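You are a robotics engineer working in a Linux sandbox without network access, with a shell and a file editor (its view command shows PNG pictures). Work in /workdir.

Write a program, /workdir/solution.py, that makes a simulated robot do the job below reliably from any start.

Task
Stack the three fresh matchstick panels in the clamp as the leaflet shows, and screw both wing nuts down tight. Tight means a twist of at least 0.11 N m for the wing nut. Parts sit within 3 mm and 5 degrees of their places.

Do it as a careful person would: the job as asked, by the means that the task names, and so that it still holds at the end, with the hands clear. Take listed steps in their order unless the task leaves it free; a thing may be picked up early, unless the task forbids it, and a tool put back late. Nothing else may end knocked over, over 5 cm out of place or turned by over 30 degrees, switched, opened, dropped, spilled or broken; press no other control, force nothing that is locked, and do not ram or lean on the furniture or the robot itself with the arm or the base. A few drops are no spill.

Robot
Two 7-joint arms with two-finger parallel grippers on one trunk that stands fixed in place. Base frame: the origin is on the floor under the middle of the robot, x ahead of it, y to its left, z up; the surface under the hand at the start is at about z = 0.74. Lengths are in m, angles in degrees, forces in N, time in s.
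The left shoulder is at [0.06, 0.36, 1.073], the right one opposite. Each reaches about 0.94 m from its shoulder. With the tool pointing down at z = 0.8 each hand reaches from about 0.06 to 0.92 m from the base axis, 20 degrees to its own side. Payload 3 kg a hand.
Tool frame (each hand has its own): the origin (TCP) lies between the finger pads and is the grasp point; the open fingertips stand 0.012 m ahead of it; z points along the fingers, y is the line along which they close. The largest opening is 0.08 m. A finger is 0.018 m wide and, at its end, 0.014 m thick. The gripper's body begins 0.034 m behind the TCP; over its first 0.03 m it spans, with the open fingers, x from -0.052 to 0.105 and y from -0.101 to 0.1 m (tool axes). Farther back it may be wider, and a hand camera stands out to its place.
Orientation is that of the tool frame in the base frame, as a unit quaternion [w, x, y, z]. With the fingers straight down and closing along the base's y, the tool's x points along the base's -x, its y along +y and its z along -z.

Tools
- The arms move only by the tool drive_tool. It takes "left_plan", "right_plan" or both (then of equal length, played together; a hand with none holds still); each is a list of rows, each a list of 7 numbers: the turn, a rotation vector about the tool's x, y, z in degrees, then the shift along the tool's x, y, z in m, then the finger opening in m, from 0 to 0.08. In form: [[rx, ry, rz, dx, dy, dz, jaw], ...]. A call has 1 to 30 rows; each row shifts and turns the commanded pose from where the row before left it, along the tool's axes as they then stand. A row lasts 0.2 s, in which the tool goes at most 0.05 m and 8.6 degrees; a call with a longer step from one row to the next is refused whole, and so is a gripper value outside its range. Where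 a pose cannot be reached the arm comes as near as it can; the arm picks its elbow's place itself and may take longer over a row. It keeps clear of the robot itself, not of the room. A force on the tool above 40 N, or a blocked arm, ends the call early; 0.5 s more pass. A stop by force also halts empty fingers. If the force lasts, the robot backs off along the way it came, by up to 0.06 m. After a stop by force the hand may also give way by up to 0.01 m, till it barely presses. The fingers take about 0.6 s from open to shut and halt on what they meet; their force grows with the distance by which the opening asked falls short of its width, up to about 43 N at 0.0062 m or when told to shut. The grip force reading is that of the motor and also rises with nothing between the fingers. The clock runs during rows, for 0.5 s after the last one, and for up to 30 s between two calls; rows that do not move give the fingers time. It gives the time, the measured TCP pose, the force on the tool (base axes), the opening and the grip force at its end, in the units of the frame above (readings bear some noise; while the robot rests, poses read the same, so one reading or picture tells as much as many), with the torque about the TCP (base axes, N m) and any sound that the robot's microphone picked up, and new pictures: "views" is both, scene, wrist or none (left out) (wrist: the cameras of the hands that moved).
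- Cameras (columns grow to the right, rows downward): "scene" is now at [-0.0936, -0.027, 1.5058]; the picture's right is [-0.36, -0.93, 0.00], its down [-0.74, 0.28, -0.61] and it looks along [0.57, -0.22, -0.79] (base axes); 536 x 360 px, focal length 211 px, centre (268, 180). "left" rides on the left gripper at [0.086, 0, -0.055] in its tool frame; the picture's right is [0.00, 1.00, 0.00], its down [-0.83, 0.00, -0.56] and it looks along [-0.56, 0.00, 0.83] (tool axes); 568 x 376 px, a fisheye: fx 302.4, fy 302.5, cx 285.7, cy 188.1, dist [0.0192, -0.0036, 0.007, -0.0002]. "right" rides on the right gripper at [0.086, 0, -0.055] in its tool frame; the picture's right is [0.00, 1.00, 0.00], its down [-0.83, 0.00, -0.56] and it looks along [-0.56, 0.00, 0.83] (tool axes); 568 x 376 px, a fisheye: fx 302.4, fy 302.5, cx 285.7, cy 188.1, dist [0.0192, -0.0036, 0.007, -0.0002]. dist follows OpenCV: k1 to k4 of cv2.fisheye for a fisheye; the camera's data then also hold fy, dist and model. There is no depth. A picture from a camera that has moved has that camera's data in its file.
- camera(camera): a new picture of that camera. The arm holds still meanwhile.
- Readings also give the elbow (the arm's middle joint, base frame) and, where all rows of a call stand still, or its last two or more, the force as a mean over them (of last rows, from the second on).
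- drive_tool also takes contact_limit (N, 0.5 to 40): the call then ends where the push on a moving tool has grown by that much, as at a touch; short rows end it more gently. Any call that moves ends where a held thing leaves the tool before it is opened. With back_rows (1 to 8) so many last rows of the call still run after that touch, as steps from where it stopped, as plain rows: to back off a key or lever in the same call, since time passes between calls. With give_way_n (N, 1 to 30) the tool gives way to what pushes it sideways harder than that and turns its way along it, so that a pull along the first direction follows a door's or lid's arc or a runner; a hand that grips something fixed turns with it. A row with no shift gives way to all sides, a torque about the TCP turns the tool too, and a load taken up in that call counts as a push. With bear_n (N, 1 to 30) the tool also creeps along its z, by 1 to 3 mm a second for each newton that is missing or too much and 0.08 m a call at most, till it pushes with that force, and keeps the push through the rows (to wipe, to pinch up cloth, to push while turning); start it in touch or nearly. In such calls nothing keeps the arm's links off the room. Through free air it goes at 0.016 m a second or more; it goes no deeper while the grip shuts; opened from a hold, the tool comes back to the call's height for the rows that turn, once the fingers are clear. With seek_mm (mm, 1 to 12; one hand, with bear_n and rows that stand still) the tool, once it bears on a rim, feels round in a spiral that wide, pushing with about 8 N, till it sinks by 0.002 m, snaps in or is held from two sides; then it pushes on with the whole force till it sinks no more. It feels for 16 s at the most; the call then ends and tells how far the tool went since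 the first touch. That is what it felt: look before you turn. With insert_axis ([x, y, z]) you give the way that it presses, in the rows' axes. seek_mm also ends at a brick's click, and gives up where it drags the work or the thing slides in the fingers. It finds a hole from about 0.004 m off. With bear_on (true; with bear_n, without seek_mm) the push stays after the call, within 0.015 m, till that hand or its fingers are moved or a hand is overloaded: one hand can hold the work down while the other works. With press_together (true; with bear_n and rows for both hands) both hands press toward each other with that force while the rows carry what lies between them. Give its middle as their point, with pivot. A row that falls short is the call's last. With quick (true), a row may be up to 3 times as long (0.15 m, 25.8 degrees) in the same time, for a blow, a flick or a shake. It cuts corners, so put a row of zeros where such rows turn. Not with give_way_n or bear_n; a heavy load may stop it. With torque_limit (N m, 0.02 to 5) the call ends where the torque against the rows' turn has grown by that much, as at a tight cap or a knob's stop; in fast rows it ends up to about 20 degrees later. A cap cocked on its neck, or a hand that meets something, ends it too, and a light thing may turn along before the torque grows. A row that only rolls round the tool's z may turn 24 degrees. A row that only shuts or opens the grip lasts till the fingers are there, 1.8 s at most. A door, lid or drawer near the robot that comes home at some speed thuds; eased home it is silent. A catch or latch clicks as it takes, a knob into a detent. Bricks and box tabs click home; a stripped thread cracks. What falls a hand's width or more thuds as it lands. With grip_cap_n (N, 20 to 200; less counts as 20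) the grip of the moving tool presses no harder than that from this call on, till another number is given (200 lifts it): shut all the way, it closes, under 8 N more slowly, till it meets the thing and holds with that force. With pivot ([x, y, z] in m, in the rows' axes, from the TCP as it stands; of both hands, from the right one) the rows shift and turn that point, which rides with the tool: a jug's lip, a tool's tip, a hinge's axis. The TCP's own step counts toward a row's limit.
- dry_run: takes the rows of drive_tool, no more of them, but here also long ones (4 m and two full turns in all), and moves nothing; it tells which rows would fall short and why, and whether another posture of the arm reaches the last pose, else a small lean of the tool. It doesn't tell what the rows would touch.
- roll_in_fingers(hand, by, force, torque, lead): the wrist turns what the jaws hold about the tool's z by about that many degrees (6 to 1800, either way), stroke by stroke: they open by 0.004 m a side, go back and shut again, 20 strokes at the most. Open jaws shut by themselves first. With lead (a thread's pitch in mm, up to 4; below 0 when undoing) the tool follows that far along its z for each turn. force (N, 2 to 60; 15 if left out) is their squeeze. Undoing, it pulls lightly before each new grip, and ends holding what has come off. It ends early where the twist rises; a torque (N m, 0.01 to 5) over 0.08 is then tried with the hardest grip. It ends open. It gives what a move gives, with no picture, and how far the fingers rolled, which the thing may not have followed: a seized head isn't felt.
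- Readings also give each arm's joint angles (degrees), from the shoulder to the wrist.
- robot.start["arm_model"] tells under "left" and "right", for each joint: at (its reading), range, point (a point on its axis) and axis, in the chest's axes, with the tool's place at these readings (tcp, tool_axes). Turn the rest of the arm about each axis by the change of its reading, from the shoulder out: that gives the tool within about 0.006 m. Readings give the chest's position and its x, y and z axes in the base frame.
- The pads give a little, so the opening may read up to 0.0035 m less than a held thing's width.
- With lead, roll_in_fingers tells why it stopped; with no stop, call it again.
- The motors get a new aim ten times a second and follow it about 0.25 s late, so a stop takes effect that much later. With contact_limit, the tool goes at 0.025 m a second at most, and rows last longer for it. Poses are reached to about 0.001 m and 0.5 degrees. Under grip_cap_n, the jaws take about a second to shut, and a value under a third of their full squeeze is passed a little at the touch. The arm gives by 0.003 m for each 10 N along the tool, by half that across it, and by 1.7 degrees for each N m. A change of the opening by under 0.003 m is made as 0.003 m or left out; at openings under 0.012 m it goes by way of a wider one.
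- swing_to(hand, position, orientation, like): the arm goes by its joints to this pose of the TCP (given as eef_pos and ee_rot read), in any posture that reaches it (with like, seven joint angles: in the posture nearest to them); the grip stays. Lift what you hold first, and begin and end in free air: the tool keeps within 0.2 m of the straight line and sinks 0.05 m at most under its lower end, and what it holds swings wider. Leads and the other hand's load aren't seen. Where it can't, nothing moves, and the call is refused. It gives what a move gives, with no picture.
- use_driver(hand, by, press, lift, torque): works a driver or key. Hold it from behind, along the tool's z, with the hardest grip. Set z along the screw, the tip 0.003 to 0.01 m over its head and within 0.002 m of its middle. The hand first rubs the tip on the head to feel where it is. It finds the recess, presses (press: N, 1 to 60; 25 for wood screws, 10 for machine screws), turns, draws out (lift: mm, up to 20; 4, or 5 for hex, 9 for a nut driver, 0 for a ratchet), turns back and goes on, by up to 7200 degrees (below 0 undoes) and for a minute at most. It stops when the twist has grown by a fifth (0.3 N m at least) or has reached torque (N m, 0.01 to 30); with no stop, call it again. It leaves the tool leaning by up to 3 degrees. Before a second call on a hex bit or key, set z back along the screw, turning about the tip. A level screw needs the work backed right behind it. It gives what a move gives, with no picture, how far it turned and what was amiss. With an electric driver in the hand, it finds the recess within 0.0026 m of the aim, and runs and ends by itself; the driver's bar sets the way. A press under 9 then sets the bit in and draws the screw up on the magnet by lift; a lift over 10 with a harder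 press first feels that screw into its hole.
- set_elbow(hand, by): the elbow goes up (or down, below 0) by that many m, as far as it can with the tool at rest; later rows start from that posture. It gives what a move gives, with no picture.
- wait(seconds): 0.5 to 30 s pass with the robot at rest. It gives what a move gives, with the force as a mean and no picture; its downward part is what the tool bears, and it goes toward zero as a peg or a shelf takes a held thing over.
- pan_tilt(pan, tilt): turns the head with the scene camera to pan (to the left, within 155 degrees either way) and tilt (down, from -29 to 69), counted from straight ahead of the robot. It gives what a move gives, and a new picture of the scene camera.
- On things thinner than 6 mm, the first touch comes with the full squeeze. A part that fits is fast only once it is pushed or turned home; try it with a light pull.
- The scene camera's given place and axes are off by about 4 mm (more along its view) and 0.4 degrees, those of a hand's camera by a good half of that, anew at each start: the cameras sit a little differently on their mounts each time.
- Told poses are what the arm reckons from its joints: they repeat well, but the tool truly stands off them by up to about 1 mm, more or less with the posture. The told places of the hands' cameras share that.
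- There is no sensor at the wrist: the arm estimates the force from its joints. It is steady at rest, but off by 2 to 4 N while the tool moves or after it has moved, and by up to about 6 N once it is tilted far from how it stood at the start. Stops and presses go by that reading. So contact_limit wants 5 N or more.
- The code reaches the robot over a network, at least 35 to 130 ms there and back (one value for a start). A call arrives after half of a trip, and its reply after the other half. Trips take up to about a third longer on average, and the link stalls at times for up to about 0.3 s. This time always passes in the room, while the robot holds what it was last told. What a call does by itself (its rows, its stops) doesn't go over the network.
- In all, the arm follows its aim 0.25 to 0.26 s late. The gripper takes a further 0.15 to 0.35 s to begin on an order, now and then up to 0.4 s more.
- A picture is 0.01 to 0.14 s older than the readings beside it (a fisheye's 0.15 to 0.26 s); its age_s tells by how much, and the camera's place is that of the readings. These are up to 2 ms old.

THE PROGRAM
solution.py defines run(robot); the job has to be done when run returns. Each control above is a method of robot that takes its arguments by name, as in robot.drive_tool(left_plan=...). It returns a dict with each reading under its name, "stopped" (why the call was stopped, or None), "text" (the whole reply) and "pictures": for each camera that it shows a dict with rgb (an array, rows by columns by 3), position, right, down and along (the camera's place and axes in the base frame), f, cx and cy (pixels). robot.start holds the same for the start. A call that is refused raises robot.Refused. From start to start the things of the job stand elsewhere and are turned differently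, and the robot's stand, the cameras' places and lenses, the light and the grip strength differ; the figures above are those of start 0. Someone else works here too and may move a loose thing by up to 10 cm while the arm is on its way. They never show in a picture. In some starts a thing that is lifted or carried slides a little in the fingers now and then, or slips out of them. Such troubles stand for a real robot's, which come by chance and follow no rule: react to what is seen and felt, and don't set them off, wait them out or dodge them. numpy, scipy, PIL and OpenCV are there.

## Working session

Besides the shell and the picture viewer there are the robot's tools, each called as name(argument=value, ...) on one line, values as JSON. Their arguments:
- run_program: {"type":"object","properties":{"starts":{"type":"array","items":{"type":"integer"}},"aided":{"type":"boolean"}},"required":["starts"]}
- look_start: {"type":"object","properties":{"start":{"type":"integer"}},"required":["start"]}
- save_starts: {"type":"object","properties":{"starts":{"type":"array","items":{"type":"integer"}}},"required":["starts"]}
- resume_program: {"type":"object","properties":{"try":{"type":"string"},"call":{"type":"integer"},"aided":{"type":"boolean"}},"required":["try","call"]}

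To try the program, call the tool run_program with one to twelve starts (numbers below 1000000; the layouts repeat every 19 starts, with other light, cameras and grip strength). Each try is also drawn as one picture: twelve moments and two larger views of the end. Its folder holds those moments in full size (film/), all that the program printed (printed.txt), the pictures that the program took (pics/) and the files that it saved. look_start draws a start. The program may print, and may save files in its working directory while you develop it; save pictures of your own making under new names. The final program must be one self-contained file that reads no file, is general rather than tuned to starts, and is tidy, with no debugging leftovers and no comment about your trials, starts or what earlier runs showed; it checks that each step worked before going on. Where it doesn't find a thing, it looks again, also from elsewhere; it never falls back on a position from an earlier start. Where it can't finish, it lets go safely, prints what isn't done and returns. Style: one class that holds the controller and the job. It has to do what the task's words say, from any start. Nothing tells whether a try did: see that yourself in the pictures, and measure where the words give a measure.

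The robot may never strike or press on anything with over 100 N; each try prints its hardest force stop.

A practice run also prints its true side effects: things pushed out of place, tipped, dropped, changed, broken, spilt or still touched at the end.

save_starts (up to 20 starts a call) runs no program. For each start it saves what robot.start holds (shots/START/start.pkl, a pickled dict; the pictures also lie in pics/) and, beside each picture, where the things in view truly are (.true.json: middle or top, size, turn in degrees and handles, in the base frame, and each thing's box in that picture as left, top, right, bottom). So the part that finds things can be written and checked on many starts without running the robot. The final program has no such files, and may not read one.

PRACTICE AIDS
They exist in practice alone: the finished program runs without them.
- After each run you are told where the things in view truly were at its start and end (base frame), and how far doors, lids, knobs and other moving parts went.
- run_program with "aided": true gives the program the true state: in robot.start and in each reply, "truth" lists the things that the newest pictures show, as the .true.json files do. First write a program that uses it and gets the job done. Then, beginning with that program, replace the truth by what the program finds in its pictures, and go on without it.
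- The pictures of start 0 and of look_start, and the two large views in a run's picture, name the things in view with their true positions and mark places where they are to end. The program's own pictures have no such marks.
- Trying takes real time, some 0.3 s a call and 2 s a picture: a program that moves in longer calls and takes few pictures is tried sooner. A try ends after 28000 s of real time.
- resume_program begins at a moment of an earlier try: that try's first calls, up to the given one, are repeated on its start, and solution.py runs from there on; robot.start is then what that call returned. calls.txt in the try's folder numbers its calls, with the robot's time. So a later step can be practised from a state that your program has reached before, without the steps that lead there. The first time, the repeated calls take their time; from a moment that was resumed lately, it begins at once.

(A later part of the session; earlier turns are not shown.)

```bash
cd /workdir && cat src/40_move.py src/50_world.py
```

```text
    # ---------------------------------------------------------------- moving

    @staticmethod
    def expect(condition, trouble):
        if not condition:
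            raise InterruptedError(trouble)

    def tool(self, hand):
        w, x, y, z = self.state[hand + "_ee_rot"]
        pose = self.pose(self.state[hand + "_eef_pos"])
        pose[:3, :3] = Rotation.from_quat([x, y, z, w]).as_matrix()
        return pose

    def width(self, hand):
        return self.state[hand + "_gripper_width"]

    def play(self, hand, rows, **options):
        """Run rows of (turn, shift) and tell whether they ran to their end. What is held must stay held."""
        for first in range(0, len(rows), 30):
            plan = [[*map(float, row), self.jaw[hand]] for row in rows[first:first + 30]]
            self.state = self.robot.drive_tool(**{hand + "_plan": plan}, **options)
            if self.held and self.held.hand == hand and self.width(hand) < 0.6 * self.held.width:
                kind, self.held = self.held.kind, None
                raise InterruptedError(f"the {kind} slipped out of the fingers")
            if self.state["stopped"]:
                return False
        return True

    def rows(self, hand, poses, step=0.04, turn=8.0):
        """Rows that lead from the tool's pose through some poses."""
        rows, now = [], self.tool(hand)
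        for pose in poses:
            shift, spin = self.gap(now, pose)
            count = int(max(np.linalg.norm(shift) / step, np.linalg.norm(spin) / turn)) + 1
            for _ in range(count):
                rows.append([*(spin @ now[:3, :3] / count), *(shift @ now[:3, :3] / count)])
                now = self.moved(now, shift / count, spin / count)
        return rows

    def set_jaw(self, hand, opening, **options):
        self.jaw[hand] = float(min(opening, 0.08))
        self.play(hand, [[0] * 6], **options)

    def twist(self, hand, pose):
        """How far a tool pose is turned about the vertical from the middle of the wrist's range."""
        _, _, z, w = Rotation.from_matrix((pose @ DOWN)[:3, :3]).as_quat()
        x, y, _ = pose[:3, 3] - SHOULDER[hand]
        return (np.degrees(2 * np.arctan2(z, w) - np.arctan2(y, x)) + 45 * SIDE[hand] + 180) % 360 - 180

    def twisted(self, hand, pose, twist):
        """A tool pose turned about the vertical till it has a given twist."""
        return self.moved(pose, turn=(0, 0, twist - self.twist(hand, pose)))

    @staticmethod
    def stretch(hand, pose):
        """How far the wrist would be beyond an easy reach of the shoulder."""
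        x, y, z = (pose[:3, 3] - SHOULDER[hand]) @ pose[:3, :3]
        return np.hypot(np.hypot(x, y) - 0.088, z - 0.207) - 0.705

    def in_reach(self, hand, pose):
        return self.stretch(hand, pose) <= 0 and abs(self.twist(hand, pose)) <= TWIST_RANGE

    def relief(self, margin, things=None):
        """The height map of the scenery and some things, all of them grown sideways by a margin.

        What lies beyond the work area, or hasn't been seen yet, counts as standing high.
        """
        things = self.stack + self.loose if things is None else things
        heights = np.full(MAP_SHAPE, TABLE + (0.11 if self.scenery else LEAFLET[2]), np.float32)
        solids = [self.apply(thing.pose, solid) for thing in self.scenery + things
                  for solid in self.models[thing.kind].solids]
        for corners in sorted(solids, key=lambda corners: corners[:, 2].max()):
            cells = np.round((corners[:, 1::-1] - MAP_CORNER[::-1]) / MAP_CELL * 16).astype(np.int32)
            cv2.fillConvexPoly(heights, cv2.convexHull(cells), corners[:, 2].max(), shift=4)
        side = 2 * round(margin / MAP_CELL) + 1
        return cv2.dilate(heights, cv2.getStructuringElement(cv2.MORPH_ELLIPSE, (side, side)))

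    @staticmethod
    def above(heights, points):
        """How far each point lies above a height map."""
        cells = np.round((points[:, :2] - MAP_CORNER) / MAP_CELL).astype(int).clip(0, np.array(MAP_SHAPE) - 1)
        return points[:, 2] - heights[cells[:, 0], cells[:, 1]]

    def room(self, heights, tool, opening, held=None):
        """How far a hand, with what it holds, stays above a height map."""
        finger = self.finger + (0, opening / 2, 0)
        points = [self.body, finger, finger * (1, -1, 1)]
        if held:
            points.append(self.apply(held.pose, self.models[held.kind].points))
        return self.above(heights, self.apply(tool, np.vstack(points))).min()

    def route(self, hand, goal):
        """Poses that lead from the tool's pose to a goal, or as low over it as is safe. Parts are carried low."""
        start, heights = self.tool(hand), self.relief(0.02)
        first, last = self.twist(hand, start), self.twist(hand, goal)
        shift, lean = self.gap(self.twisted(hand, start, 0), self.twisted(hand, goal, 0))
        count = min(int(max(np.linalg.norm(shift) / 0.03, abs(last - first) / 15, np.linalg.norm(lean) / 15)) + 1, 24)
        held = self.held if self.held and self.held.hand == hand else None
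        poses, levels = [], []
        for share in np.linspace(0, 1, count + 1):
            pose = self.moved(self.twisted(hand, start, 0), share * shift, share * lean)
            poses.append(self.twisted(hand, pose, first + share * (last - first)))
            levels.append(pose[2, 3] + 0.03 - self.room(heights, poses[-1], self.width(hand), held))
        for k, pose in enumerate(poses):
            pose[2, 3] = max(min(start[2, 3], goal[2, 3]) if held else pose[2, 3], *levels[max(k - 2, 0):k + 3])
        return poses + [self.moved(goal, (0, 0, max(levels[-1] - goal[2, 3], 0)))]

    def can_reach(self, hand, goal):
        """Whether the arm can follow the route to a goal, and go down to it, once the other has made way."""
        self.park(OTHER[hand])
        plan = [[*map(float, row), self.jaw[hand]] for row in self.rows(hand, self.route(hand, goal) + [goal], 1, 179)]
        return "every row is in reach" in self.robot.dry_run(**{hand + "_plan": plan})["text"]

    def travel(self, hand, goal):
        """Bring a hand to a goal, or over it if that lies low; the other hand makes way first."""
        self.park(OTHER[hand])
        self.expect(self.play(hand, self.rows(hand, self.route(hand, goal))), "the arm met something on its way")
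        self.raise_elbow(hand)

    def raise_elbow(self, hand):
        """Bring an elbow that has come to lean sideways back over the line from the shoulder to the hand."""
        x, y, _ = self.tool(hand)[:3, 3] - SHOULDER[hand]
        for _ in range(4):
            if abs((self.state[hand + "_elbow"] - SHOULDER[hand]) @ (-y, x, 0)) > 0.08 * np.hypot(x, y):
                self.state = self.robot.set_elbow(hand=hand, by=0.2)

    def park(self, hand):
        """Bring a hand out of the way, with its arm in a plain posture."""
        goal = self.twisted(hand, self.pose(PARK[hand]) @ DOWN, 0)
        if np.linalg.norm(self.tool(hand)[:3, 3] - goal[:3, 3]) > 0.03:
            if self.play(hand, self.rows(hand, self.route(hand, goal))):
                x, y, z, w = Rotation.from_matrix(goal[:3, :3]).as_quat()
                self.state = self.robot.swing_to(hand=hand, position=list(PARK[hand]), orientation=[w, x, y, z],
                                                 like=PARK_JOINTS)

    def settle(self, hand, goal, tolerance=0.0005):
        """Correct the tool's pose till the ends of a slab in it would be that near to their places."""
        for _ in range(7):
            now = self.tool(hand)
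            shift, turn = self.gap(now, goal)
            if np.hypot(*shift[:2]) + np.radians(abs(turn[2])) * STUD_X < tolerance and abs(shift[2]) < 0.002:
                break
            self.play(hand, self.rows(hand, [self.moved(now, 0.8 * shift, 0.8 * turn)]))

    def lower(self, hand, goal):
        """Go straight down to a goal, gently, and tell how far over it a touch stopped the tool."""
        self.settle(hand, self.moved(goal, (0, 0, self.tool(hand)[2, 3] - goal[2, 3])), 0.002)
        return self.sink(hand, goal[2, 3])

    def sink(self, hand, level):
        """Go to a level, very gently at first and at last, and tell how far over it a touch stopped the tool."""
        now, rows = self.tool(hand), []
        whole = level - now[2, 3]
        first, last = np.clip(whole / 2, -0.006, 0), np.clip(whole / 2, -0.005, 0)
        for way, step in ((first, 0.002), (whole - first - last, 0.005), (last, 0.0013)):
            rows += self.rows(hand, [self.moved(now, (0, 0, way))], step) if way else []
        self.play(hand, rows, contact_limit=8)
        return self.tool(hand)[2, 3] - level

    def rise(self, hand, height):
        self.play(hand, self.rows(hand, [self.moved(self.tool(hand), (0, 0, height))], 0.015))

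    def look(self, hand):
        picture = self.robot.camera(camera=hand)["pictures"][hand]
        return self.make_view(hand, picture, self.tool(hand), self.width(hand))

    def look_from(self, hand, pose):
        """A picture from a tool pose, or from as near to it as the arm reaches."""
        while self.stretch(hand, pose) > 0:
            pose = self.moved(pose, 0.01 * (SHOULDER[hand] - pose[:3, 3]) * (1, 1, 0))
        self.travel(hand, self.twisted(hand, pose, np.clip(self.twist(hand, pose), -TWIST_RANGE, TWIST_RANGE)))
        return self.look(hand)

    # ---------------------------------------------------------------- knowing where things are

    def hiders(self, things, margin=0.0):
        return [(thing.pose, self.models[thing.kind].cover - (0, 0, 0, margin)) for thing in things]

    def survey(self):
        """Look over the whole work area, each time from other places, and list the parts that are still loose."""
        shift = np.array([(0, 0), (0.05, 0.06), (-0.04, -0.06)][self.surveys % 3])
        self.surveys += 1
        views = []
        for hand, x, y in (("left", 0.45, 0.18), ("left", 0.65, 0.18), ("right", 0.45, -0.12), ("right", 0.65, -0.12),
                           ("right", 0.65, -0.42), ("right", 0.45, -0.42)):
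            if self.jaw[hand] < 0.08:
                self.set_jaw(hand, 0.08)
            views.append(self.look_from(hand, self.pose((*(shift + (x, y)), 1.045), y=24) @ DOWN))
        if not self.bed:
            self.find_clamp(views)
        self.take_stock(views)

    def find_clamp(self, views):
        """Find the board, the leaflet and the bed, and learn from the bed how the hand cameras sit."""
        self.board = self.find_board(views)
        self.leaflet = self.thing("leaflet", self.find_leaflet(views))
        found = self.candidates("bed", views, self.board[:2, 3], (0.2, 0.45), self.hiders([self.leaflet]), 1)
        self.expect(found and found[0][0] > 0.5, "the clamp's bed wasn't seen")
        bed = self.thing("bed", self.pose((*found[0][1][:2, 3], BED), z=self.yaw(found[0][1]) % 180 - 180))
        board = self.thing("board", self.board)
        self.scenery = [self.thing("table", self.board), board, self.leaflet, bed]
        for hand in ("right", "left"):
            seen = [view for view in views if view.hand == hand]
            for twist in (-90, 0, 90):
                over = self.twisted(hand, self.pose((*bed.pose[:2, 3], 0.91)) @ DOWN, twist * -SIDE[hand])
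                seen.append(self.look_from(hand, over @ self.pose((0.02, 0, 0))))
            bed.pose, share = self.fit("bed", bed.pose, seen, (0.005, 0.005, 0.0003, 0, 0, 3), (14, 8, 5, 3, 2, 2),
                                       calibrate=True)
            self.expect(share > 0.3, "the clamp's bed couldn't be measured")
        self.board = board.pose = self.fit("board", self.board, views, (0.004, 0.004, 0, 0, 0, 1),
                                           hiders=self.hiders([self.leaflet, bed]))[0]
        self.bed = bed

    def take_stock(self, views):
        """List the loose parts: of each kind the best fitting ones, as many as the stack still needs."""
        self.loose = []
        for kind in ("beam", "caul", "panel", "nut", "collar"):
            needed = ORDER[len(self.stack):].count(kind)
            known = [self.leaflet, self.bed, *self.stack, *self.loose]
            hiders = self.hiders(known)
            rough = self.candidates(kind, views, self.board[:2, 3] + (0.03, 0), (0.3, 0.55), self.hiders(known, 0.004),
                                    needed + 4) if needed else []
            found = []
            for likely, guess in rough:
                near = sorted(views, key=lambda view: np.linalg.norm(view.told[:3, 3] - guess[:3, 3]))[:3]
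                pose, score = self.measure(kind, guess, near, hiders)
                if score > 0.25:
                    found.append((score + likely, pose))
            for _, pose in sorted(found, key=lambda entry: -entry[0]):
                others = [thing for thing in self.stack + self.loose if thing.kind == kind]
                if needed and all(np.linalg.norm((thing.pose - pose)[:3, 3]) > 0.015 for thing in others):
                    self.loose.append(self.thing(kind, pose))
                    needed -= 1
                    self.note_risers(self.loose[-1])

    def note_risers(self, slab):
        """Where a panel or caul lies level at the height of the risers, there is a pair of them under it."""
        pose = self.pose((*slab.pose[:2, 3], RISER), z=self.yaw(slab.pose))
        if slab.kind in ("panel", "caul") and abs(slab.pose[2, 3] - SIZE[slab.kind][2] / 2 - RISER) < 0.004:
            if all(thing.kind != "risers" or np.linalg.norm(thing.pose - pose, axis=0)[3] > 0.04 for thing in self.scenery):
                self.scenery.append(self.thing("risers", pose))

    def look_over(self, hand, place):
        """Two pictures from close over a place."""
        if self.jaw[hand] < 0.08:
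            self.set_jaw(hand, 0.08)
        sides = sorted((-0.07, 0.07), key=lambda side: abs(place[1] + side - self.tool(hand)[1, 3]))
        return [self.look_from(hand, self.pose(place + (-0.005, side, 0.135)) @ DOWN) for side in sides]

    def examine(self, hand, thing):
        """Measure a loose part from close by."""
        place = thing.pose[:3, 3]
        views = self.look_over(hand, place)
        hiders = self.hiders([other for other in [self.bed, *self.stack, *self.loose] if other is not thing])
        pose, share = self.measure(thing.kind, thing.pose, views, hiders)
        self.expect(share > 0.35 and np.linalg.norm(pose[:3, 3] - place) < 0.03, f"the {thing.kind} isn't where it was")
        thing.pose = pose
        self.note_risers(thing)

    def fit_held(self, view):
        """The pose of the held part, which may have slid or tipped in the fingers, and the share of edges that agree."""
        held, axes = self.held, view.tool[:3, :3]
        spread = (0.003, 0.001, 0.002, 1.5, 4, 1) if held.kind in SLABS else (0.003, 0.001, 0.0007, 1, 5, 8)
        tips = [self.pose((0, 0, z), y=y) for y in (0, -12, 12, -25, 25) for z in (0, -0.005, 0.005)]
        slides = [self.pose((x, 0, 0)) for x in np.arange(-0.0175, 0.02, 0.005)]
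        rolls = [self.pose(x=x) for x in (-7, 7) if held.kind in SLABS]
        best, most = view.tool @ held.pose, 0.0
        for moves in (tips, slides, tips[:3] + rolls):
            now = np.linalg.inv(view.tool) @ best
            lean = self.pose(y=np.degrees(np.arctan2(now[0, 2], now[2, 2]))) @ DOWN
            for move in moves:
                guess = view.tool @ lean @ move @ np.linalg.inv(lean) @ now
                pose, share = self.fit(held.kind, guess, [view], spread, (14, 8, 5, 3, 2, 2), axes=axes)
                share -= 20 * abs((pose - view.tool @ held.pose)[:3, 3] @ axes[:, 2]) * (held.kind in ROUND)
                if share > most + 0.02:
                    best, most = pose, share
        return best, most

    def measure_held(self, view):
        pose, share = self.fit_held(view)
        self.expect(share > 0.25, f"the {self.held.kind} can't be made out in the fingers")
        self.held.pose = np.linalg.inv(view.tool) @ pose
        view.hiders += self.hiders([self.thing(self.held.kind, pose)])

    def view_bed(self):
        """Measure the held part and the bed in the same two pictures, so that the camera's errors cancel."""
        hand = self.held.hand
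        over = self.bed.pose @ self.pose((0, 0, 0.135), z=90 - 90 * SIDE[hand]) @ DOWN
        poses = sorted((over @ self.pose((0.04, side, 0)) for side in (-0.07, 0.07)),
                       key=lambda pose: np.linalg.norm((pose - self.tool(hand))[:2, 3]))
        views = []
        for pose in poses:
            views.append(self.look_from(hand, pose))
            self.measure_held(views[-1])
        pose, share = self.fit("bed", self.bed.pose, views, (0.002, 0.002, 0.002, 0, 0, 1),
                               hiders=self.hiders(self.stack))
        self.expect(share > 0.25, "the clamp's bed isn't where it was")
        shift, turn = self.gap(self.bed.pose, pose)
        for thing in [self.bed, *self.stack]:
            thing.pose = self.moved(thing.pose, shift * (1, 1, 0), turn)
```

```bash
cd /workdir && cat src/60_grip.py src/70_job.py
```

```text
    # ---------------------------------------------------------------- picking up and putting down

    def handles(self, kind):
        """Where a part can be gripped: the tool's axes at the middle of the grip, in the part's frame.

        depth is how far the fingertips go below that middle, play how much higher they may stay.
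        """
        def handle(cost, at, spin, width, depth, play):
            return SimpleNamespace(cost=cost, pose=self.pose(z=spin) @ self.pose(at) @ DOWN, width=width, depth=depth,
                                   play=play)

        length, width, height = SIZE[kind]
        if kind in SLABS:
            return [handle(abs(off - 0.012) / 0.012, (-off, 0, 0), spin, width, height / 2 - 0.0015, height - 0.0045)
                    for spin in (0, 180) for off in (0.012, 0.006, 0.022, -0.01, -0.03, 0.04, -0.05, 0.055, -0.07, 0.07)
                    if abs(off) < length / 2 - 0.01]
        if kind == "collar":
            return [handle(0, (0, 0, 0), spin, width, 0.003, 0.004) for spin in range(0, 360, 15)]
        return ([handle(abs(off) / 15, (0, 0, -0.005), spin + off, width, 0.003, 0.004)
                 for spin in (0, 180) for off in (0, -15, 15)]
                + [handle(1, (0, 0, 0.0065), spin, length, 0.006, 0.006) for spin in (90, 270)])

    def grips(self, thing, things):
        """The ways to grip a loose part that keep the hand clear of some other things, with their costs."""
        maps = [self.relief(margin, things) for margin in (0.002, 0.006, 0.012)]
        for handle in self.handles(thing.kind):
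            frame = thing.pose @ handle.pose
            x, y, z = frame[:3, 1]
            heading, slope = np.degrees(np.arctan2(-x, y)), np.degrees(np.arcsin(z))
            upright = np.linalg.inv(self.pose(x=slope, z=heading)) @ frame @ DOWN
            own = np.degrees(np.arctan2(upright[0, 2], upright[2, 2]))
            leans = {own, 0} if thing.kind in SLABS else {own, 0, -15, 15, -25, 25, 40}
            asides = (0,) if thing.kind in SLABS else (0, -0.004, 0.004)
            for lean, roll, aside in itertools.product(leans, {slope, 0, -10, 10}, asides):
                if abs(slope) > 32 or abs(roll) > 20 or abs(lean) > 45:
                    continue
                tool = self.pose(frame[:3, 3], x=roll, z=heading) @ self.pose((aside, 0, 0), y=lean) @ DOWN
                if lean == own and roll == slope:
                    tool = tool @ self.pose((0, 0, handle.depth - TIP))
                else:
                    tool = tool @ self.pose((0.006 * np.clip(-lean / 20, -1, 1), 0, -TIP))
                    tool[2, 3] -= handle.depth + handle.width / 2 * max(abs(z) - np.sin(np.radians(abs(roll))), 0)
                for spare in (0.022, 0.01):
                    rise = max(0.0005 - self.room(maps[0], tool, handle.width + spare), 0)
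                    if rise > handle.play:
                        continue
                    pose = self.moved(tool, (0, 0, rise))
                    pitch = (lean - own + 180) % 360 - 180
                    cost = (handle.cost + abs(roll - slope) / 8 + abs(roll) / 20 + abs(lean) / 20 + rise / 0.004
                            + min(abs(pitch), 45) / 10 + max(pitch - 85, -pitch - 55, 0) / 5 + 1.5 * (spare < 0.02)
                            + abs(aside) / 0.002
                            + sum(1.5 * (self.room(wide, pose, handle.width + spare) < 0) for wide in maps[1:]))
                    yield SimpleNamespace(cost=cost, pose=pose, opening=handle.width + spare, handle=handle, pitch=pitch)

    def in_fingers(self, hand, thing, grip, tool):
        """How a part comes to sit in the fingers, which centre it, and square it if it is a small one."""
        frame = np.linalg.inv(tool) @ thing.pose @ grip.handle.pose
        if thing.kind in ROUND:
            frame = self.pose(frame[:3, 3], y=-grip.pitch)
        pose = self.moved(frame, (0, -frame[1, 3], 0)) @ np.linalg.inv(grip.handle.pose)
        return SimpleNamespace(kind=thing.kind, hand=hand, pose=pose, width=grip.handle.width)

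    def choose_grip(self, thing, hand):
        """The best hand and grip for a part; one that also serves to put it on the stack is much preferred."""
        options = []
        heights = self.relief(0.002, self.stack)
        for grip in self.grips(thing, [other for other in self.stack + self.loose if other is not thing]):
            for user in SIDE:
                if self.in_reach(user, grip.pose):
                    cost = grip.cost + (user != hand) + abs(self.twist(user, grip.pose)) / 200
                    options.append([cost + self.chance.uniform(0, 0.7 * self.setbacks), user, grip])
        options.sort(key=lambda option: option[0])
        for option in options[:80]:
            _, user, grip = option
            place = self.place_for(self.in_fingers(user, thing, grip, grip.pose), heights)
            option[0] -= 6 + min(place.room, 0) / 0.003 if place else 0
        for _, user, grip in sorted(options, key=lambda option: option[0])[:12]:
            if self.can_reach(user, grip.pose):
                return user, grip
        raise InterruptedError(f"there is no room to grip the {thing.kind}")

    def pick(self, thing):
        """Look at a part, grip it and lift it."""
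        hand = "left" if thing.pose[1, 3] > 0.5 * self.bed.pose[1, 3] + 0.03 else "right"
        self.examine(hand, thing)
        hand, grip = self.choose_grip(thing, hand)
        self.set_jaw(hand, grip.opening)
        self.travel(hand, self.moved(grip.pose, (0, 0, 0.05)))
        pose, share = self.fit(thing.kind, thing.pose, [self.look(hand)], (0.003, 0.003, 0, 0, 0, 3),
                               hiders=self.hiders([self.bed, *self.stack]))
        self.expect(share > 0.25 and np.linalg.norm((pose - thing.pose)[:3, 3]) < 0.004,
                    f"the {thing.kind} isn't where it was")
        self.expect(self.lower(hand, grip.pose) < 0.004, f"the hand met something on its way to the {thing.kind}")
        held = self.in_fingers(hand, thing, grip, self.tool(hand))
        self.set_jaw(hand, 0, grip_cap_n=GRIP[thing.kind in SLABS])
        self.expect(-0.005 < self.width(hand) - held.width < 0.003, f"the fingers missed the {thing.kind}")
        self.loose = [other for other in self.loose if other is not thing]
        self.held = held
        self.rise(hand, 0.02)

    def free_spots(self, held):
        """Tool poses that lay a held part on the board or on risers, as upright as can be and easy to take again."""
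        near, wide, flat = self.relief(0.004), self.relief(0.02), self.relief(0)
        points = self.models[held.kind].points
        up = held.pose[:3, 2]
        pitch = np.degrees(np.arctan2(up[0], -up[2]))
        spots = self.apply(self.board, self.box(np.arange(-0.38, 0.39, 0.02), np.arange(-0.12, 0.13, 0.02), [0]))
        local = np.abs(self.apply(np.linalg.inv(self.bed.pose), spots))
        spots = spots[np.hypot((local[:, 0] - STUD_X).clip(0), local[:, 1]) > 0.13]
        away = np.linalg.norm(spots - self.tool(held.hand)[:3, 3], axis=1)
        spots = spots[np.argsort(away + self.chance.uniform(0, 0.1 * self.setbacks, len(spots)))]
        places = list(itertools.product(spots, (0, 90, 270, 180) if held.kind in SLABS else range(0, 360, 30)))
        if held.kind in SLABS:
            places[:0] = [(thing.pose[:3, 3], turn) for thing in self.scenery if thing.kind == "risers" for turn in (0, 180)]
        for share in (1, 0.8, 0.5):
            lean = self.pose(y=share * np.clip(pitch, -30, 60)) @ DOWN
            for spot, turn in places:
                tool = self.pose(z=turn + self.yaw(self.bed.pose) - self.yaw(lean @ held.pose)) @ lean
                part = self.apply(tool @ held.pose, points)
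                shift = spot - (*part.mean(axis=0)[:2], part[:, 2].min())
                tool, floor = self.moved(tool, shift), (part + shift) * (1, 1, 0) + spot * (0, 0, 1)
                if self.above(wide, floor).min() < -0.001 or self.above(flat, floor).max() > spot[2] - MAT + 0.001:
                    continue
                drop = max(0.001 - self.room(near, tool, held.width + 0.014), 0)
                if drop < 0.008 and self.in_reach(held.hand, tool):
                    pose = self.pose(spot + (0, 0, SIZE[held.kind][2] / 2), z=self.yaw(tool @ held.pose))
                    yield self.moved(tool, (0, 0, drop or -0.002)), self.thing(held.kind, pose)

    def serves(self, thing):
        """Whether there is an easy grip on a part that takes it straight to the stack."""
        heights = self.relief(0.002, self.stack)
        return any(self.in_reach(hand, self.moved(grip.pose, (0.015, 0, 0)))
                   and self.place_for(self.in_fingers(hand, thing, grip, grip.pose), heights)
                   for grip in self.grips(thing, self.stack + self.loose) if grip.cost < 2 for hand in SIDE)

    def put_down(self):
        """Lay the held part on a free spot of the board, setting it upright if it lay on its side."""
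        held, hand = self.held, self.held.hand
        spots = list(itertools.islice(self.free_spots(held), 100))
        for tool, thing in itertools.chain((spot for spot in spots if self.serves(spot[1])), spots):
            if self.can_reach(hand, tool):
                self.travel(hand, tool)
                self.lower(hand, tool)
                self.release(0.014)
                return self.loose.append(thing)
        raise RuntimeError(f"there is no room to put the {held.kind} down")

    def release(self, spare=0.011):
        hand, width, self.held = self.held.hand, self.held.width, None
        self.set_jaw(hand, width + spare)
        self.rise(hand, 0.03)

    # ---------------------------------------------------------------- stacking

    def seats(self, kind):
        """Where a part of a kind belongs next: its pose on the stack, or on each stud that lacks one."""
        below = ORDER[:max(ORDER.index(kind), len(self.stack) if kind in SLABS else 0)]
        level = sum(SIZE[other][2] / (2 if other == "collar" else 1) for other in below) + SIZE[kind][2] / 2
        if kind in SLABS:
            return [self.bed.pose @ self.pose((0, 0, level), z=turn) for turn in ((0,) if kind == "panel" else (0, 180))]
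        seats = [self.bed.pose @ self.pose((side * STUD_X, 0, level)) for side in (-1, 1)]
        return [seat for seat in seats if all(np.linalg.norm((thing.pose - seat)[:3, 3]) > 0.006 for thing in self.stack)]

    def place_for(self, held, heights):
        """How a held part goes on the stack: its seat, the tool's pose and the hand's room. None if it doesn't."""
        if held.kind == "nut" and held.width > SIZE["nut"][1]:
            return None
        pose = held.pose
        if held.kind in ROUND:
            if self.tilt(DOWN @ pose) > 12:
                return None
            pose = DOWN @ self.pose((DOWN @ pose)[:3, 3], z=self.yaw(DOWN @ pose))
        for seat in sorted(self.seats(held.kind), key=lambda seat: SIDE[held.hand] * seat[1, 3]):
            if held.kind in ROUND:
                turn = 90 * (held.kind == "nut") - self.twist(held.hand, seat @ np.linalg.inv(pose))
                seat = self.moved(seat, turn=(0, 0, turn))
            tool = seat @ np.linalg.inv(pose)
            if self.tilt(tool @ DOWN) < 20 and self.in_reach(held.hand, tool):
                room = self.room(heights, tool, held.width + 0.011)
                if room > -0.008:
                    return SimpleNamespace(seat=seat, tool=tool, room=room)
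        return None

    def put_on(self):
        """Put the held part on the stack, feeling for the studs, and let go of it."""
        held, hand = self.held, self.held.hand
        nudges = [(0, 0, 0), (0, 0, 0), (1.2, 0, 0), (-1.2, 0, 0), (0, 1.2, 0), (0, -1.2, 0), (0, 0, 0.7), (0, 0, -0.7),
                  (1.2, 1.2, 0), (-1.2, -1.2, 0), (-1.2, 1.2, 0), (1.2, -1.2, 0)]
        for attempt, (x, y, turn) in enumerate(nudges if held.kind in SLABS else [(0, 0, 0)] * 2):
            if attempt in (0, 1, 6):
                self.view_bed()
                place = self.place_for(held, self.relief(0.002, self.stack))
                self.expect(place, f"the {held.kind} sits badly in the fingers")
            level = place.tool[2, 3]
            climb = BED + STUD_TOP - place.seat[2, 3] + SIZE[held.kind][2] / 2
            entry = self.moved(place.tool, (x / 1000, y / 1000, climb + 0.004), (0, 0, turn))
            if attempt in (0, 1, 6):
                self.travel(hand, entry)
                self.expect(self.lower(hand, entry) < 0.003, "something lies on the studs")
            self.settle(hand, entry, 0.0005 if held.kind in SLABS else 0.002)
            self.sink(hand, level - min(place.room, 0.003))
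            if held.kind in ROUND and self.tool(hand)[2, 3] > level + 0.008:
                self.play(hand, [[0] * 6] * 3, bear_n=5, seek_mm=5)
            short = self.tool(hand)[2, 3] - level
            if held.kind == "nut" and 0.003 < climb - short < 0.011:
                return self.leave_on_stud(place.seat)
            if held.kind != "nut" and short + min(place.room, 0) < 0.003 and self.lies_level():
                self.release()
                self.stack.append(self.thing(held.kind, place.seat))
                return None
            self.sink(hand, entry[2, 3])
        raise InterruptedError(f"the {held.kind} didn't go down on the stack")

    def lies_level(self):
        """Whether the held part came down level, and didn't catch and tip in the fingers."""
        view = self.look(self.held.hand)
        pose, share = self.fit_held(view)
        return share < 0.4 or self.tilt(pose) < (4 if self.held.kind in SLABS else 15)

    # ---------------------------------------------------------------- screwing

    def grip_nut(self, nut):
        """Grip a nut on its stud by the hub, with the wrist wound back for half a turn."""
        hand = nut.hand
        grip = nut.pose @ self.pose((0, 0, 0.005)) @ DOWN
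        twist = TWIST_RANGE - (TWIST_RANGE - self.twist(hand, grip)) % 180
        grip = self.twisted(hand, grip, twist)
        self.set_jaw(hand, 0.056)
        if np.linalg.norm((self.tool(hand) - grip)[:3, 3]) < 0.015:
            self.play(hand, self.rows(hand, [self.twisted(hand, grip, self.twist(hand, self.tool(hand)))]))
            turn = twist - self.twist(hand, self.tool(hand))
            self.play(hand, [[0, 0, -turn / 9, 0, 0, 0]] * 9)
        else:
            self.travel(hand, grip)
            self.expect(self.lower(hand, grip) < 0.003, "the hand met something on its way to a nut")
        self.settle(hand, grip, 0.002)
        self.set_jaw(hand, 0, grip_cap_n=GRIP[0])
        self.expect(0.014 < self.width(hand) < 0.022, "the nut isn't between the fingers")

    def leave_on_stud(self, seat):
        """Note that the held nut sits on its stud and wants tightening."""
        held, tool = self.held, self.tool(self.held.hand)
        nut = self.thing("nut", self.pose(self.apply(tool, held.pose[:3, 3] * (1, 0, 1)), z=self.yaw(tool @ held.pose)))
        nut.hand, nut.level, nut.rounds, self.held = held.hand, seat[2, 3] - 0.0015, 0, None
        self.stack.append(nut)
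        self.slack.append(nut)

    def find_on_stud(self, nut):
        """Measure a nut on its stud again; if it isn't there, it counts as loose."""
        place = nut.pose[:3, 3]
        pose = self.orient("nut", place, self.look_over(nut.hand, place), self.hiders([self.bed, self.stack[5]]))
        if pose is None or np.linalg.norm(pose[:2, 3] - place[:2]) > 0.006:
            self.stack, self.slack = ([other for other in things if other is not nut] for things in (self.stack, self.slack))
            raise InterruptedError("a nut has come off its stud")
        nut.pose = self.pose((*place[:2], max(pose[2, 3], nut.level)), z=self.yaw(pose))

    def tighten(self, nut):
        """Turn a nut down by half turns till it is tight. While it is high up, it is pressed to start the thread.

        A nut eases off while the other one is slack, so they are tried in turn till one of them hardly moves.
        """
        hand, turned = nut.hand, 0.0
        if self.setbacks or nut.rounds:
            self.find_on_stud(nut)
        for stroke in range(20):
            self.grip_nut(nut)
            start = self.twist(hand, self.tool(hand))
            count = int(min(start + TWIST_RANGE - 15, 180) / 12)
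            fall = min(nut.pose[2, 3] - nut.level, LEAD / 30 * count)
            if stroke < 2 and nut.pose[2, 3] > nut.level + 0.004:
                self.play(hand, [[0, 0, 12, 0, 0, 0]] * count, bear_n=6)
                tight = False
            else:
                ran = self.play(hand, [[0, 0, 12, 0, 0, fall / count]] * count, torque_limit=0.35)
                tight = not ran and self.resists(hand)
            turn = self.twist(hand, self.tool(hand)) - start + WING_PLAY * tight
            nut.pose, turned = self.moved(nut.pose, (0, 0, -fall), (0, 0, turn)), turned - turn
            if tight:
                self.set_jaw(hand, 0.056)
                self.rise(hand, 0.03)
                self.expect(nut.pose[2, 3] < nut.level + 0.003, "a nut binds before it is down")
                nut.rounds += 1
                again = turned > 25 and nut.rounds < 4
                self.slack = [other for other in self.stack if again and other.kind == "nut" and other is not nut]
                return
        raise InterruptedError("a nut doesn't come tight")

    def resists(self, hand):
        """Turn the gripped nut on a little, and tell whether it bears the full twist."""
        for _ in range(5):
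            self.play(hand, [[0, 0, 3, 0, 0, 0]])
            if self.state[hand + "_torque"][2] > TIGHT:
                self.play(hand, [[0] * 6] * 3)
                if self.state[hand + "_torque"][2] > TIGHT:
                    return True
        return False

    # ---------------------------------------------------------------- the job

    def make_room(self):
        """Move those parts away from the bed that couldn't be gripped beside the full stack."""
        full = [self.thing("beam", self.seats("beam")[0]), *[self.thing("nut", seat) for seat in self.seats("nut")]]
        for thing in list(self.loose):
            others = full + [other for other in self.loose if other is not thing and other.kind in ROUND]
            if thing.kind in ROUND + ("beam",) and not any(
                    grip.cost < 7 and self.in_reach(hand, grip.pose) for grip in self.grips(thing, others) for hand in SIDE):
                self.pick(thing)
                self.put_down()

    def add(self, kind):
        """Bring the next part of the stack, regripping it on the board where its first grip doesn't serve."""
        for _ in range(5):
            things = [thing for thing in self.loose if thing.kind == kind]
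            self.expect(things, f"no {kind} was found")
            self.pick(things[-1])
            if self.place_for(self.held, self.relief(0.002, self.stack)):
                return self.put_on()
            self.put_down()
        raise InterruptedError(f"the {kind} doesn't come to lie well")

    def advance(self):
        if self.slack:
            self.tighten(self.slack[-1])
        else:
            self.add(ORDER[len(self.stack)])

    def left_to_do(self):
        return ["tightening a nut"] * len(self.slack) + [f"putting on a {kind}" for kind in ORDER[len(self.stack):]]

    def let_go(self):
        """Put down what is held, open both hands and lift them off the work."""
        if self.held:
            self.put_down()
        for hand in SIDE:
            if self.tool(hand)[2, 3] < 0.9:
                self.set_jaw(hand, max(self.width(hand) + 0.01, 0.03))
                self.rise(hand, 0.03)

    def insist(self, step, *arguments):
        """Do a step; after a setback, let go, look over the table again and try once more."""
        for self.setbacks in range(8):
            try:
                if self.setbacks:
                    self.let_go()
                if self.setbacks or not self.bed:
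                    self.survey()
                return step(*arguments)
            except (InterruptedError, self.robot.Refused) as trouble:
                print(f"Setback: {trouble}.")
        raise RuntimeError("too many setbacks")

    def run(self):
        try:
            self.insist(self.make_room)
            while self.left_to_do():
                self.insist(self.advance)
            print("The stack is clamped and both wing nuts are tight.")
        except RuntimeError as trouble:
            print(f"Stopped: {trouble}. Not done: {', '.join(self.left_to_do())}.")
        for step, *arguments in ((self.let_go,), (self.park, "left"), (self.park, "right")):
            try:
                step(*arguments)
            except (InterruptedError, RuntimeError, self.robot.Refused) as trouble:
                print(f"While clearing the hands: {trouble}.")


def run(robot):
    ClampJob(robot).run()
```

```bash
cd /workdir && cat dev/wrap.py dev/h.py dev/sum.sh dev/mk.sh dev/ed.py dev/t13.py; ls runs | tail -5; ls runs/032* | head -30
```

```text
# ======== development wrapper
import time as _t, pickle as _p, traceback as _tb
np.set_printoptions(suppress=True,linewidth=200,precision=1)
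_N={'fresh panel':'panel','caul':'caul','clamp beam':'beam','collar':'collar','wing nut':'nut','clamp bed':'bed','clamp kit leaflet':'leaflet','clamp kit board':'board'}
class _Robot:
    def __init__(s,r): s.r=r; s.start=r.start; s.Refused=r.Refused; s.n=0; s.truth=[]; s.log=open('log.txt','w'); s.notes=open('notes.txt','w'); s.t0=_t.time(); s.pics=0
    def __getattr__(s,name):
        def call(**k):
            out=getattr(s.r,name)(**k); s.n+=1
            if name=='camera': s.pics+=1
            if out.get('truth') is not None: s.truth=out['truth']
            h=next((h for h in SIDE if h+'_plan' in k),None)
            if name=='drive_tool':
                print(s.n,h[0],len(k[h+'_plan']),{a:b for a,b in k.items() if 'plan' not in a},out[h+'_eef_pos'],'F',out[h+'_wrist_force'],'T',out[h+'_torque'],'w',out[h+'_gripper_width'],'j',np.round(out[h+'_joint angles']).astype(int)[[0,1,2,6]],out['clock'],out['stopped'] or '',[l for l in out['text'].split('\n') if 'sound' in l or 'heard' in l or 'micro' in l] or '',file=s.log,flush=True)
            elif name in('swing_to','set_elbow'): print(s.n,name,k['hand'],out[k['hand']+'_joint angles'],out[k['hand']+'_elbow'],out['clock'],out['stopped'],file=s.log,flush=True)
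            else: print(s.n,name,out['text'][:150].replace('\n',' ') if name=='dry_run' else s.pics,file=s.log,flush=True)
            return out
        return call
class Dev(ClampJob):
    def say(s,*a): print('[%d]'%s.robot.n,*a,file=s.robot.notes,flush=True); print('   >>',*a,file=s.robot.log,flush=True)
    def expect(s,c,t):
        if not c: s.say('FAIL',t,'share %.2f'%getattr(s,'share',0))
        super().expect(c,t)
    def err(s,kind,pose):
        T=[t for t in s.robot.truth if _N.get(t['name'])==kind]
        d='%s (%.0f %.0f %.0f) y%.1f t%.0f'%(kind,*(pose[:3,3]*1e3),s.yaw(pose),s.tilt(pose))
        if not T: return d
        t=min(T,key=lambda t:np.linalg.norm(pose[:2,3]-t['centre'][:2]))
        return d+' err %s y%.1f truetilt %s'%((pose[:3,3]-t['centre'])*1e3,(s.yaw(pose)-t['yaw']+90)%180-90,t['tilt'])
    def look(s,hand):
        v=super().look(hand); v.n=s.robot.n
        _p.dump(dict(hand=hand,pic=v.lens,tool=v.tool,jaw=s.width(hand),mount=s.mount,truth=s.robot.truth,held=s.held,bed=s.bed,stack=s.stack,loose=s.loose,scenery=s.scenery),open('v%04d.pkl'%v.n,'wb')); return v
    def take_stock(s,views):
        super().take_stock(views); s.say('stock',', '.join('%s(%.0f %.0f %.0f y%.0f t%.0f)'%(t.kind,*(t.pose[:3,3]*1e3),s.yaw(t.pose),s.tilt(t.pose)) for t in s.loose))
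    def examine(s,hand,thing):
        super().examine(hand,thing); s.say('examined',hand[0],s.err(thing.kind,thing.pose),'score %.2f'%s.score)
    def measure(s,*a):
        r=super().measure(*a); s.score=r[1]; print('      measure',a[0],a[1][:3,3]*1e3,'%.2f'%r[1],None if r[0] is None else r[0][:3,3]*1e3,file=s.robot.log); return r
    def fit(s,kind,*a,**k):
        r=super().fit(kind,*a,**k); s.share=r[1]; s.top=max(getattr(s,'top',0),r[1]); return r
    def choose_grip(s,thing,hand):
        h,g=super().choose_grip(thing,hand); s.say('grip',h[0],'cost %.1f w%.0f open%.0f pitch%.0f lean%.0f twist%.0f z%.1f'%(g.cost,g.handle.width*1e3,g.opening*1e3,g.pitch,s.tilt(g.pose@DOWN),s.twist(h,g.pose),g.pose[2,3]*1e3)); return h,g
    def lower(s,hand,goal,**k):
        print('      lower; last share %.2f'%s.share,file=s.robot.log); return super().lower(hand,goal,**k)
    def measure_held(s,view):
        p=s.held.pose; s.top=0
        try: super().measure_held(view)
        finally:
            a=s.gap(p,s.held.pose); s.note=getattr(s,'note','')+' held %s %s %.2f'%(a[0]*1e3,np.round(a[1]).astype(int),s.top)
            T=[t for t in s.robot.truth if _N.get(t['name'])==s.held.kind and t['centre'][2]>0.85]
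            if T: s.note+=' e%s'%(((view.tool@s.held.pose)[:3,3]-T[0]['centre'])@view.tool[:3,:3]*1e3)
    def view_bed(s):
        s.note=''; p=s.bed.pose
        try: super().view_bed()
        finally: a=s.gap(p,s.bed.pose); s.say(s.note,'bed',a[0]*1e3,'%.2f'%a[1][2],'%.2f'%s.share)
    def sink(s,hand,level,*a,**k):
        r=super().sink(hand,level,*a,**k)
        if r>0.005: s.say('sink short %.1f at %.1f'%(r*1e3,s.tool(hand)[2,3]*1e3))
        return r
    def put_down(s):
        super().put_down(); s.say('put down',s.err(s.loose[-1].kind,s.loose[-1].pose))
    def resists(s,hand):
        n=s.robot.n; r=super().resists(hand); s.say('resists',r,s.robot.n-n,'steps z %.1f w %.1f'%(s.tool(hand)[2,3]*1e3,s.width(hand)*1e3),s.state[hand+'_torque'][2]); return r
    def find_on_stud(s,nut):
        super().find_on_stud(nut); s.say('on stud',s.err('nut',nut.pose))
    def fit_held(s,view):
        r=super().fit_held(view); s.last=r; return r
    def lies_level(s):
        r=super().lies_level(); s.say('level',r,'tilt %.1f share %.2f'%(s.tilt(s.last[0]),s.last[1]),s.err(s.held.kind,s.last[0])); return r
    def insist(s,step,*a):
        s.say('==',step.__name__,s.left_to_do()[0],'t',s.state['clock'],'real %.0f'%(_t.time()-s.robot.t0)); 
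        _p.dump({k:v for k,v in s.__dict__.items() if k in('mount','gain','jaw','board','leaflet','bed','scenery','loose','stack','slack','surveys')},open('state%04d.pkl'%s.robot.n,'wb'))
        return super().insist(step,*a)
def run(robot):
    t=_t.time(); j=Dev(_Robot(robot))
    try: j.run()
    except Exception: print(_tb.format_exc())
    print('calls',j.robot.n,'pics',j.robot.pics,'real %.0f'%(_t.time()-t))
import sys,pickle,glob,time,numpy as np,cv2
from scipy.spatial.transform import Rotation as Rot
np.set_printoptions(suppress=True,linewidth=220,precision=2)
exec(compile(''.join(open(f).read() for f in sorted(glob.glob('/workdir/src/*.py'))),'main','exec'))
HANDS=tuple(SIDE)
NAMES={'fresh panel':'panel','caul':'caul','clamp beam':'beam','collar':'collar','wing nut':'nut','clamp bed':'bed','clamp kit leaflet':'leaflet','clamp kit board':'board'}
def blank(): return ClampJob(SimpleNamespace(start={}))
def tool(pos,q):
    T=np.eye(4); T[:3,:3]=Rot.from_quat([q[1],q[2],q[3],q[0]]).as_matrix(); T[:3,3]=pos; return T
def loadset(s):
    d=pickle.load(open(f'/workdir/data/{s}.pkl','rb')); j=blank(); V=[]; T={}
    for v in d['views']:
        w=j.make_view(v['hand'],v['pic'],tool(v['pos'],v['rot']),v['jaw']); w.tag=v['tag']; V.append(w)
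        for t in v['truth']: T[(t['name'],round(t['centre'][0],2),round(t['centre'][1],2))]=t
    for t in d['start']['truth']: T[(t['name'],round(t['centre'][0],2),round(t['centre'][1],2))]=t
    things=[]
    for t in T.values():
        k=NAMES.get(t['name'])
        if k:
            c=np.array(t['centre'],float)
            if k=='bed': c[2]=BED
            if k=='panel': c[2]=RISER+0.00375
            if k in('collar','nut') and t['tilt'] in(0,180): c[2]=t['foot_top_z'][0]+SIZE[k][2]/2
            things.append((k,j.pose(c,z=t['yaw']),t))
    return j,V,things
def loadview(run,n,j=None):
    """view n of a dev run, with the job's state at that moment"""
    d=pickle.load(open(glob.glob(f'/workdir/runs/{run}*')[0]+'/v%04d.pkl'%n,'rb')); j=j or blank()
    for k in('mount','held','bed','stack','loose','scenery'): setattr(j,k,d[k])
    if j.scenery: j.board=j.scenery[1].pose; j.leaflet=j.scenery[2]
    v=j.make_view(d['hand'],d['pic'],d['tool'],d['jaw']); v.truth=d['truth']; return j,v
def overlay(j,m,pose,sc=3,crop=True,pad=20):
    v=m.view; im=np.clip(v.image*110,0,255).astype(np.uint8)[:,:,::-1]
    px=j.project(v,j.apply(pose,m.points))
    lo=np.maximum(px.min(0)-pad,0).astype(int); hi=(px.max(0)+pad).astype(int)
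    if not crop: lo=np.array([0,0]); hi=np.array([568,376])
    im=im[lo[1]:hi[1],lo[0]:hi[0]]
    if sc>20: sc=sc/max(im.shape[:2])
    im=cv2.resize(im,None,fx=sc,fy=sc,interpolation=cv2.INTER_CUBIC)
    for p,f,w,o in zip(px,m.found,m.weight,m.outline):
        a=tuple(np.round((p-lo+.5)*sc-.5).astype(int)); b=tuple(np.round((f-lo+.5)*sc-.5).astype(int))
        if w>0.1: cv2.line(im,a,b,(0,0,255),1)
        cv2.circle(im,a,1,((0,255,0) if o else (255,255,0)) if w>0.25 else (255,0,255),-1)
    return im
def sheet(ims,cols,out):
    h=max(i.shape[0] for i in ims); w=max(i.shape[1] for i in ims); o=np.zeros((h*((len(ims)+cols-1)//cols),w*cols,3),np.uint8)
    for k,i in enumerate(ims): o[k//cols*h:k//cols*h+i.shape[0],k%cols*w:k%cols*w+i.shape[1]]=i
    cv2.imwrite(out,o)
#!/bin/bash
# compact summary of the notes of some runs
for d in "$@"; do echo "## $d"; grep -E "FAIL|put down|sink short|resists|on stud|level False|check" $d/notes.txt | sed -E 's/ err \[.*truetilt/ tt/; s/ steps z/ z/; s/sink short/ss/' | cut -c1-110 | tr '\n' ';' ; echo; grep -E "stopped" $d/log.txt | grep -vE "changed by as m|torque grew|sank and bears" | cut -c1-330; done
#!/bin/bash
cd /workdir; cat src/*.py dev/wrap.py > solution.py; python3 -m py_compile solution.py && echo built
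def sub(f,a,b,n=1):
    f='/workdir/'+f; s=open(f).read(); assert s.count(a)>=1,(f,a); open(f,'w').write(s.replace(a,b) if n==0 else s.replace(a,b,n))
from h import *
for s in map(int,sys.argv[1:]):
    j,V,things=loadset(s); S=[v for v in V if v.tag=='survey']; t0=time.time()
    B={h:[v for v in V if v.hand==h and v.tag=='bed'] for h in HANDS}
    j.look_from=lambda h,p:B[h].pop(0); j.surveys=1
    LOG=[]; m0=j.measure
    def m(kind,guess,*a):
        r=m0(kind,guess,*a); d=min(np.linalg.norm((x[1]-(guess if r[0] is None else r[0]))[:2,3]) for x in things if x[0]==kind); LOG.append((kind,d<0.008,r[1])); return r
    j.measure=m
    j.find_clamp(S); j.take_stock(S); t1=time.time()
    out=[]
    for t in j.loose+[j.bed,j.scenery[1]]:
        q=min([x for x in things if x[0]==t.kind],key=lambda x:np.linalg.norm((x[1]-t.pose)[:3,3]))
        out.append('%s %.0f/%.0f'%(t.kind[:2],np.linalg.norm((q[1]-t.pose)[:2,3])*1e3,(t.pose-q[1])[2,3]*1e3)+('t%.0f'%j.tilt(t.pose) if j.tilt(t.pose)>.1 else '')+('y%.0f'%j.yaw(t.pose) if t.kind=='panel' and abs(j.yaw(t.pose)+90)>1 else ''))
    full=[j.thing("beam", j.seats("beam")[0]), *[j.thing("nut", seat) for seat in j.seats("nut")]]
    g=[]
    for t in j.loose:
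        if t.kind in ROUND+('beam',):
            o=full+[x for x in j.loose if x is not t and x.kind in ROUND]
            g.append('%s %.1f'%(t.kind[:2],min([x.cost for x in j.grips(t,o) for h in HANDS if j.in_reach(h,x.pose)],default=99)))
    print(s,len(j.loose),len(j.scenery),' '.join(out),'|',' '.join('%s %.2f/%.2f'%(k[:2],min([l[2] for l in LOG if l[0]==k and l[1]],default=0),max([l[2] for l in LOG if l[0]==k and not l[1]],default=0)) for k in SLABS+ROUND),'%.0fs %.0fs'%(t1-t0,time.time()-t1))
032_start14
032_start15
032_start16
032_start17
032_start8
runs/032_start10:
calls.txt
film
film.png
log.txt
notes.txt
pics
printed.txt
solution.py
state0000.pkl
state0066.pkl
state0089.pkl
state0112.pkl
state0144.pkl
state0172.pkl
state0200.pkl
state0225.pkl
state0249.pkl
state0272.pkl
state0291.pkl
state0365.pkl
state0384.pkl
state0458.pkl
v0004.pkl
v0006.pkl
v0010.pkl
v0012.pkl
v0014.pkl
v0016.pkl
v0018.pkl
```

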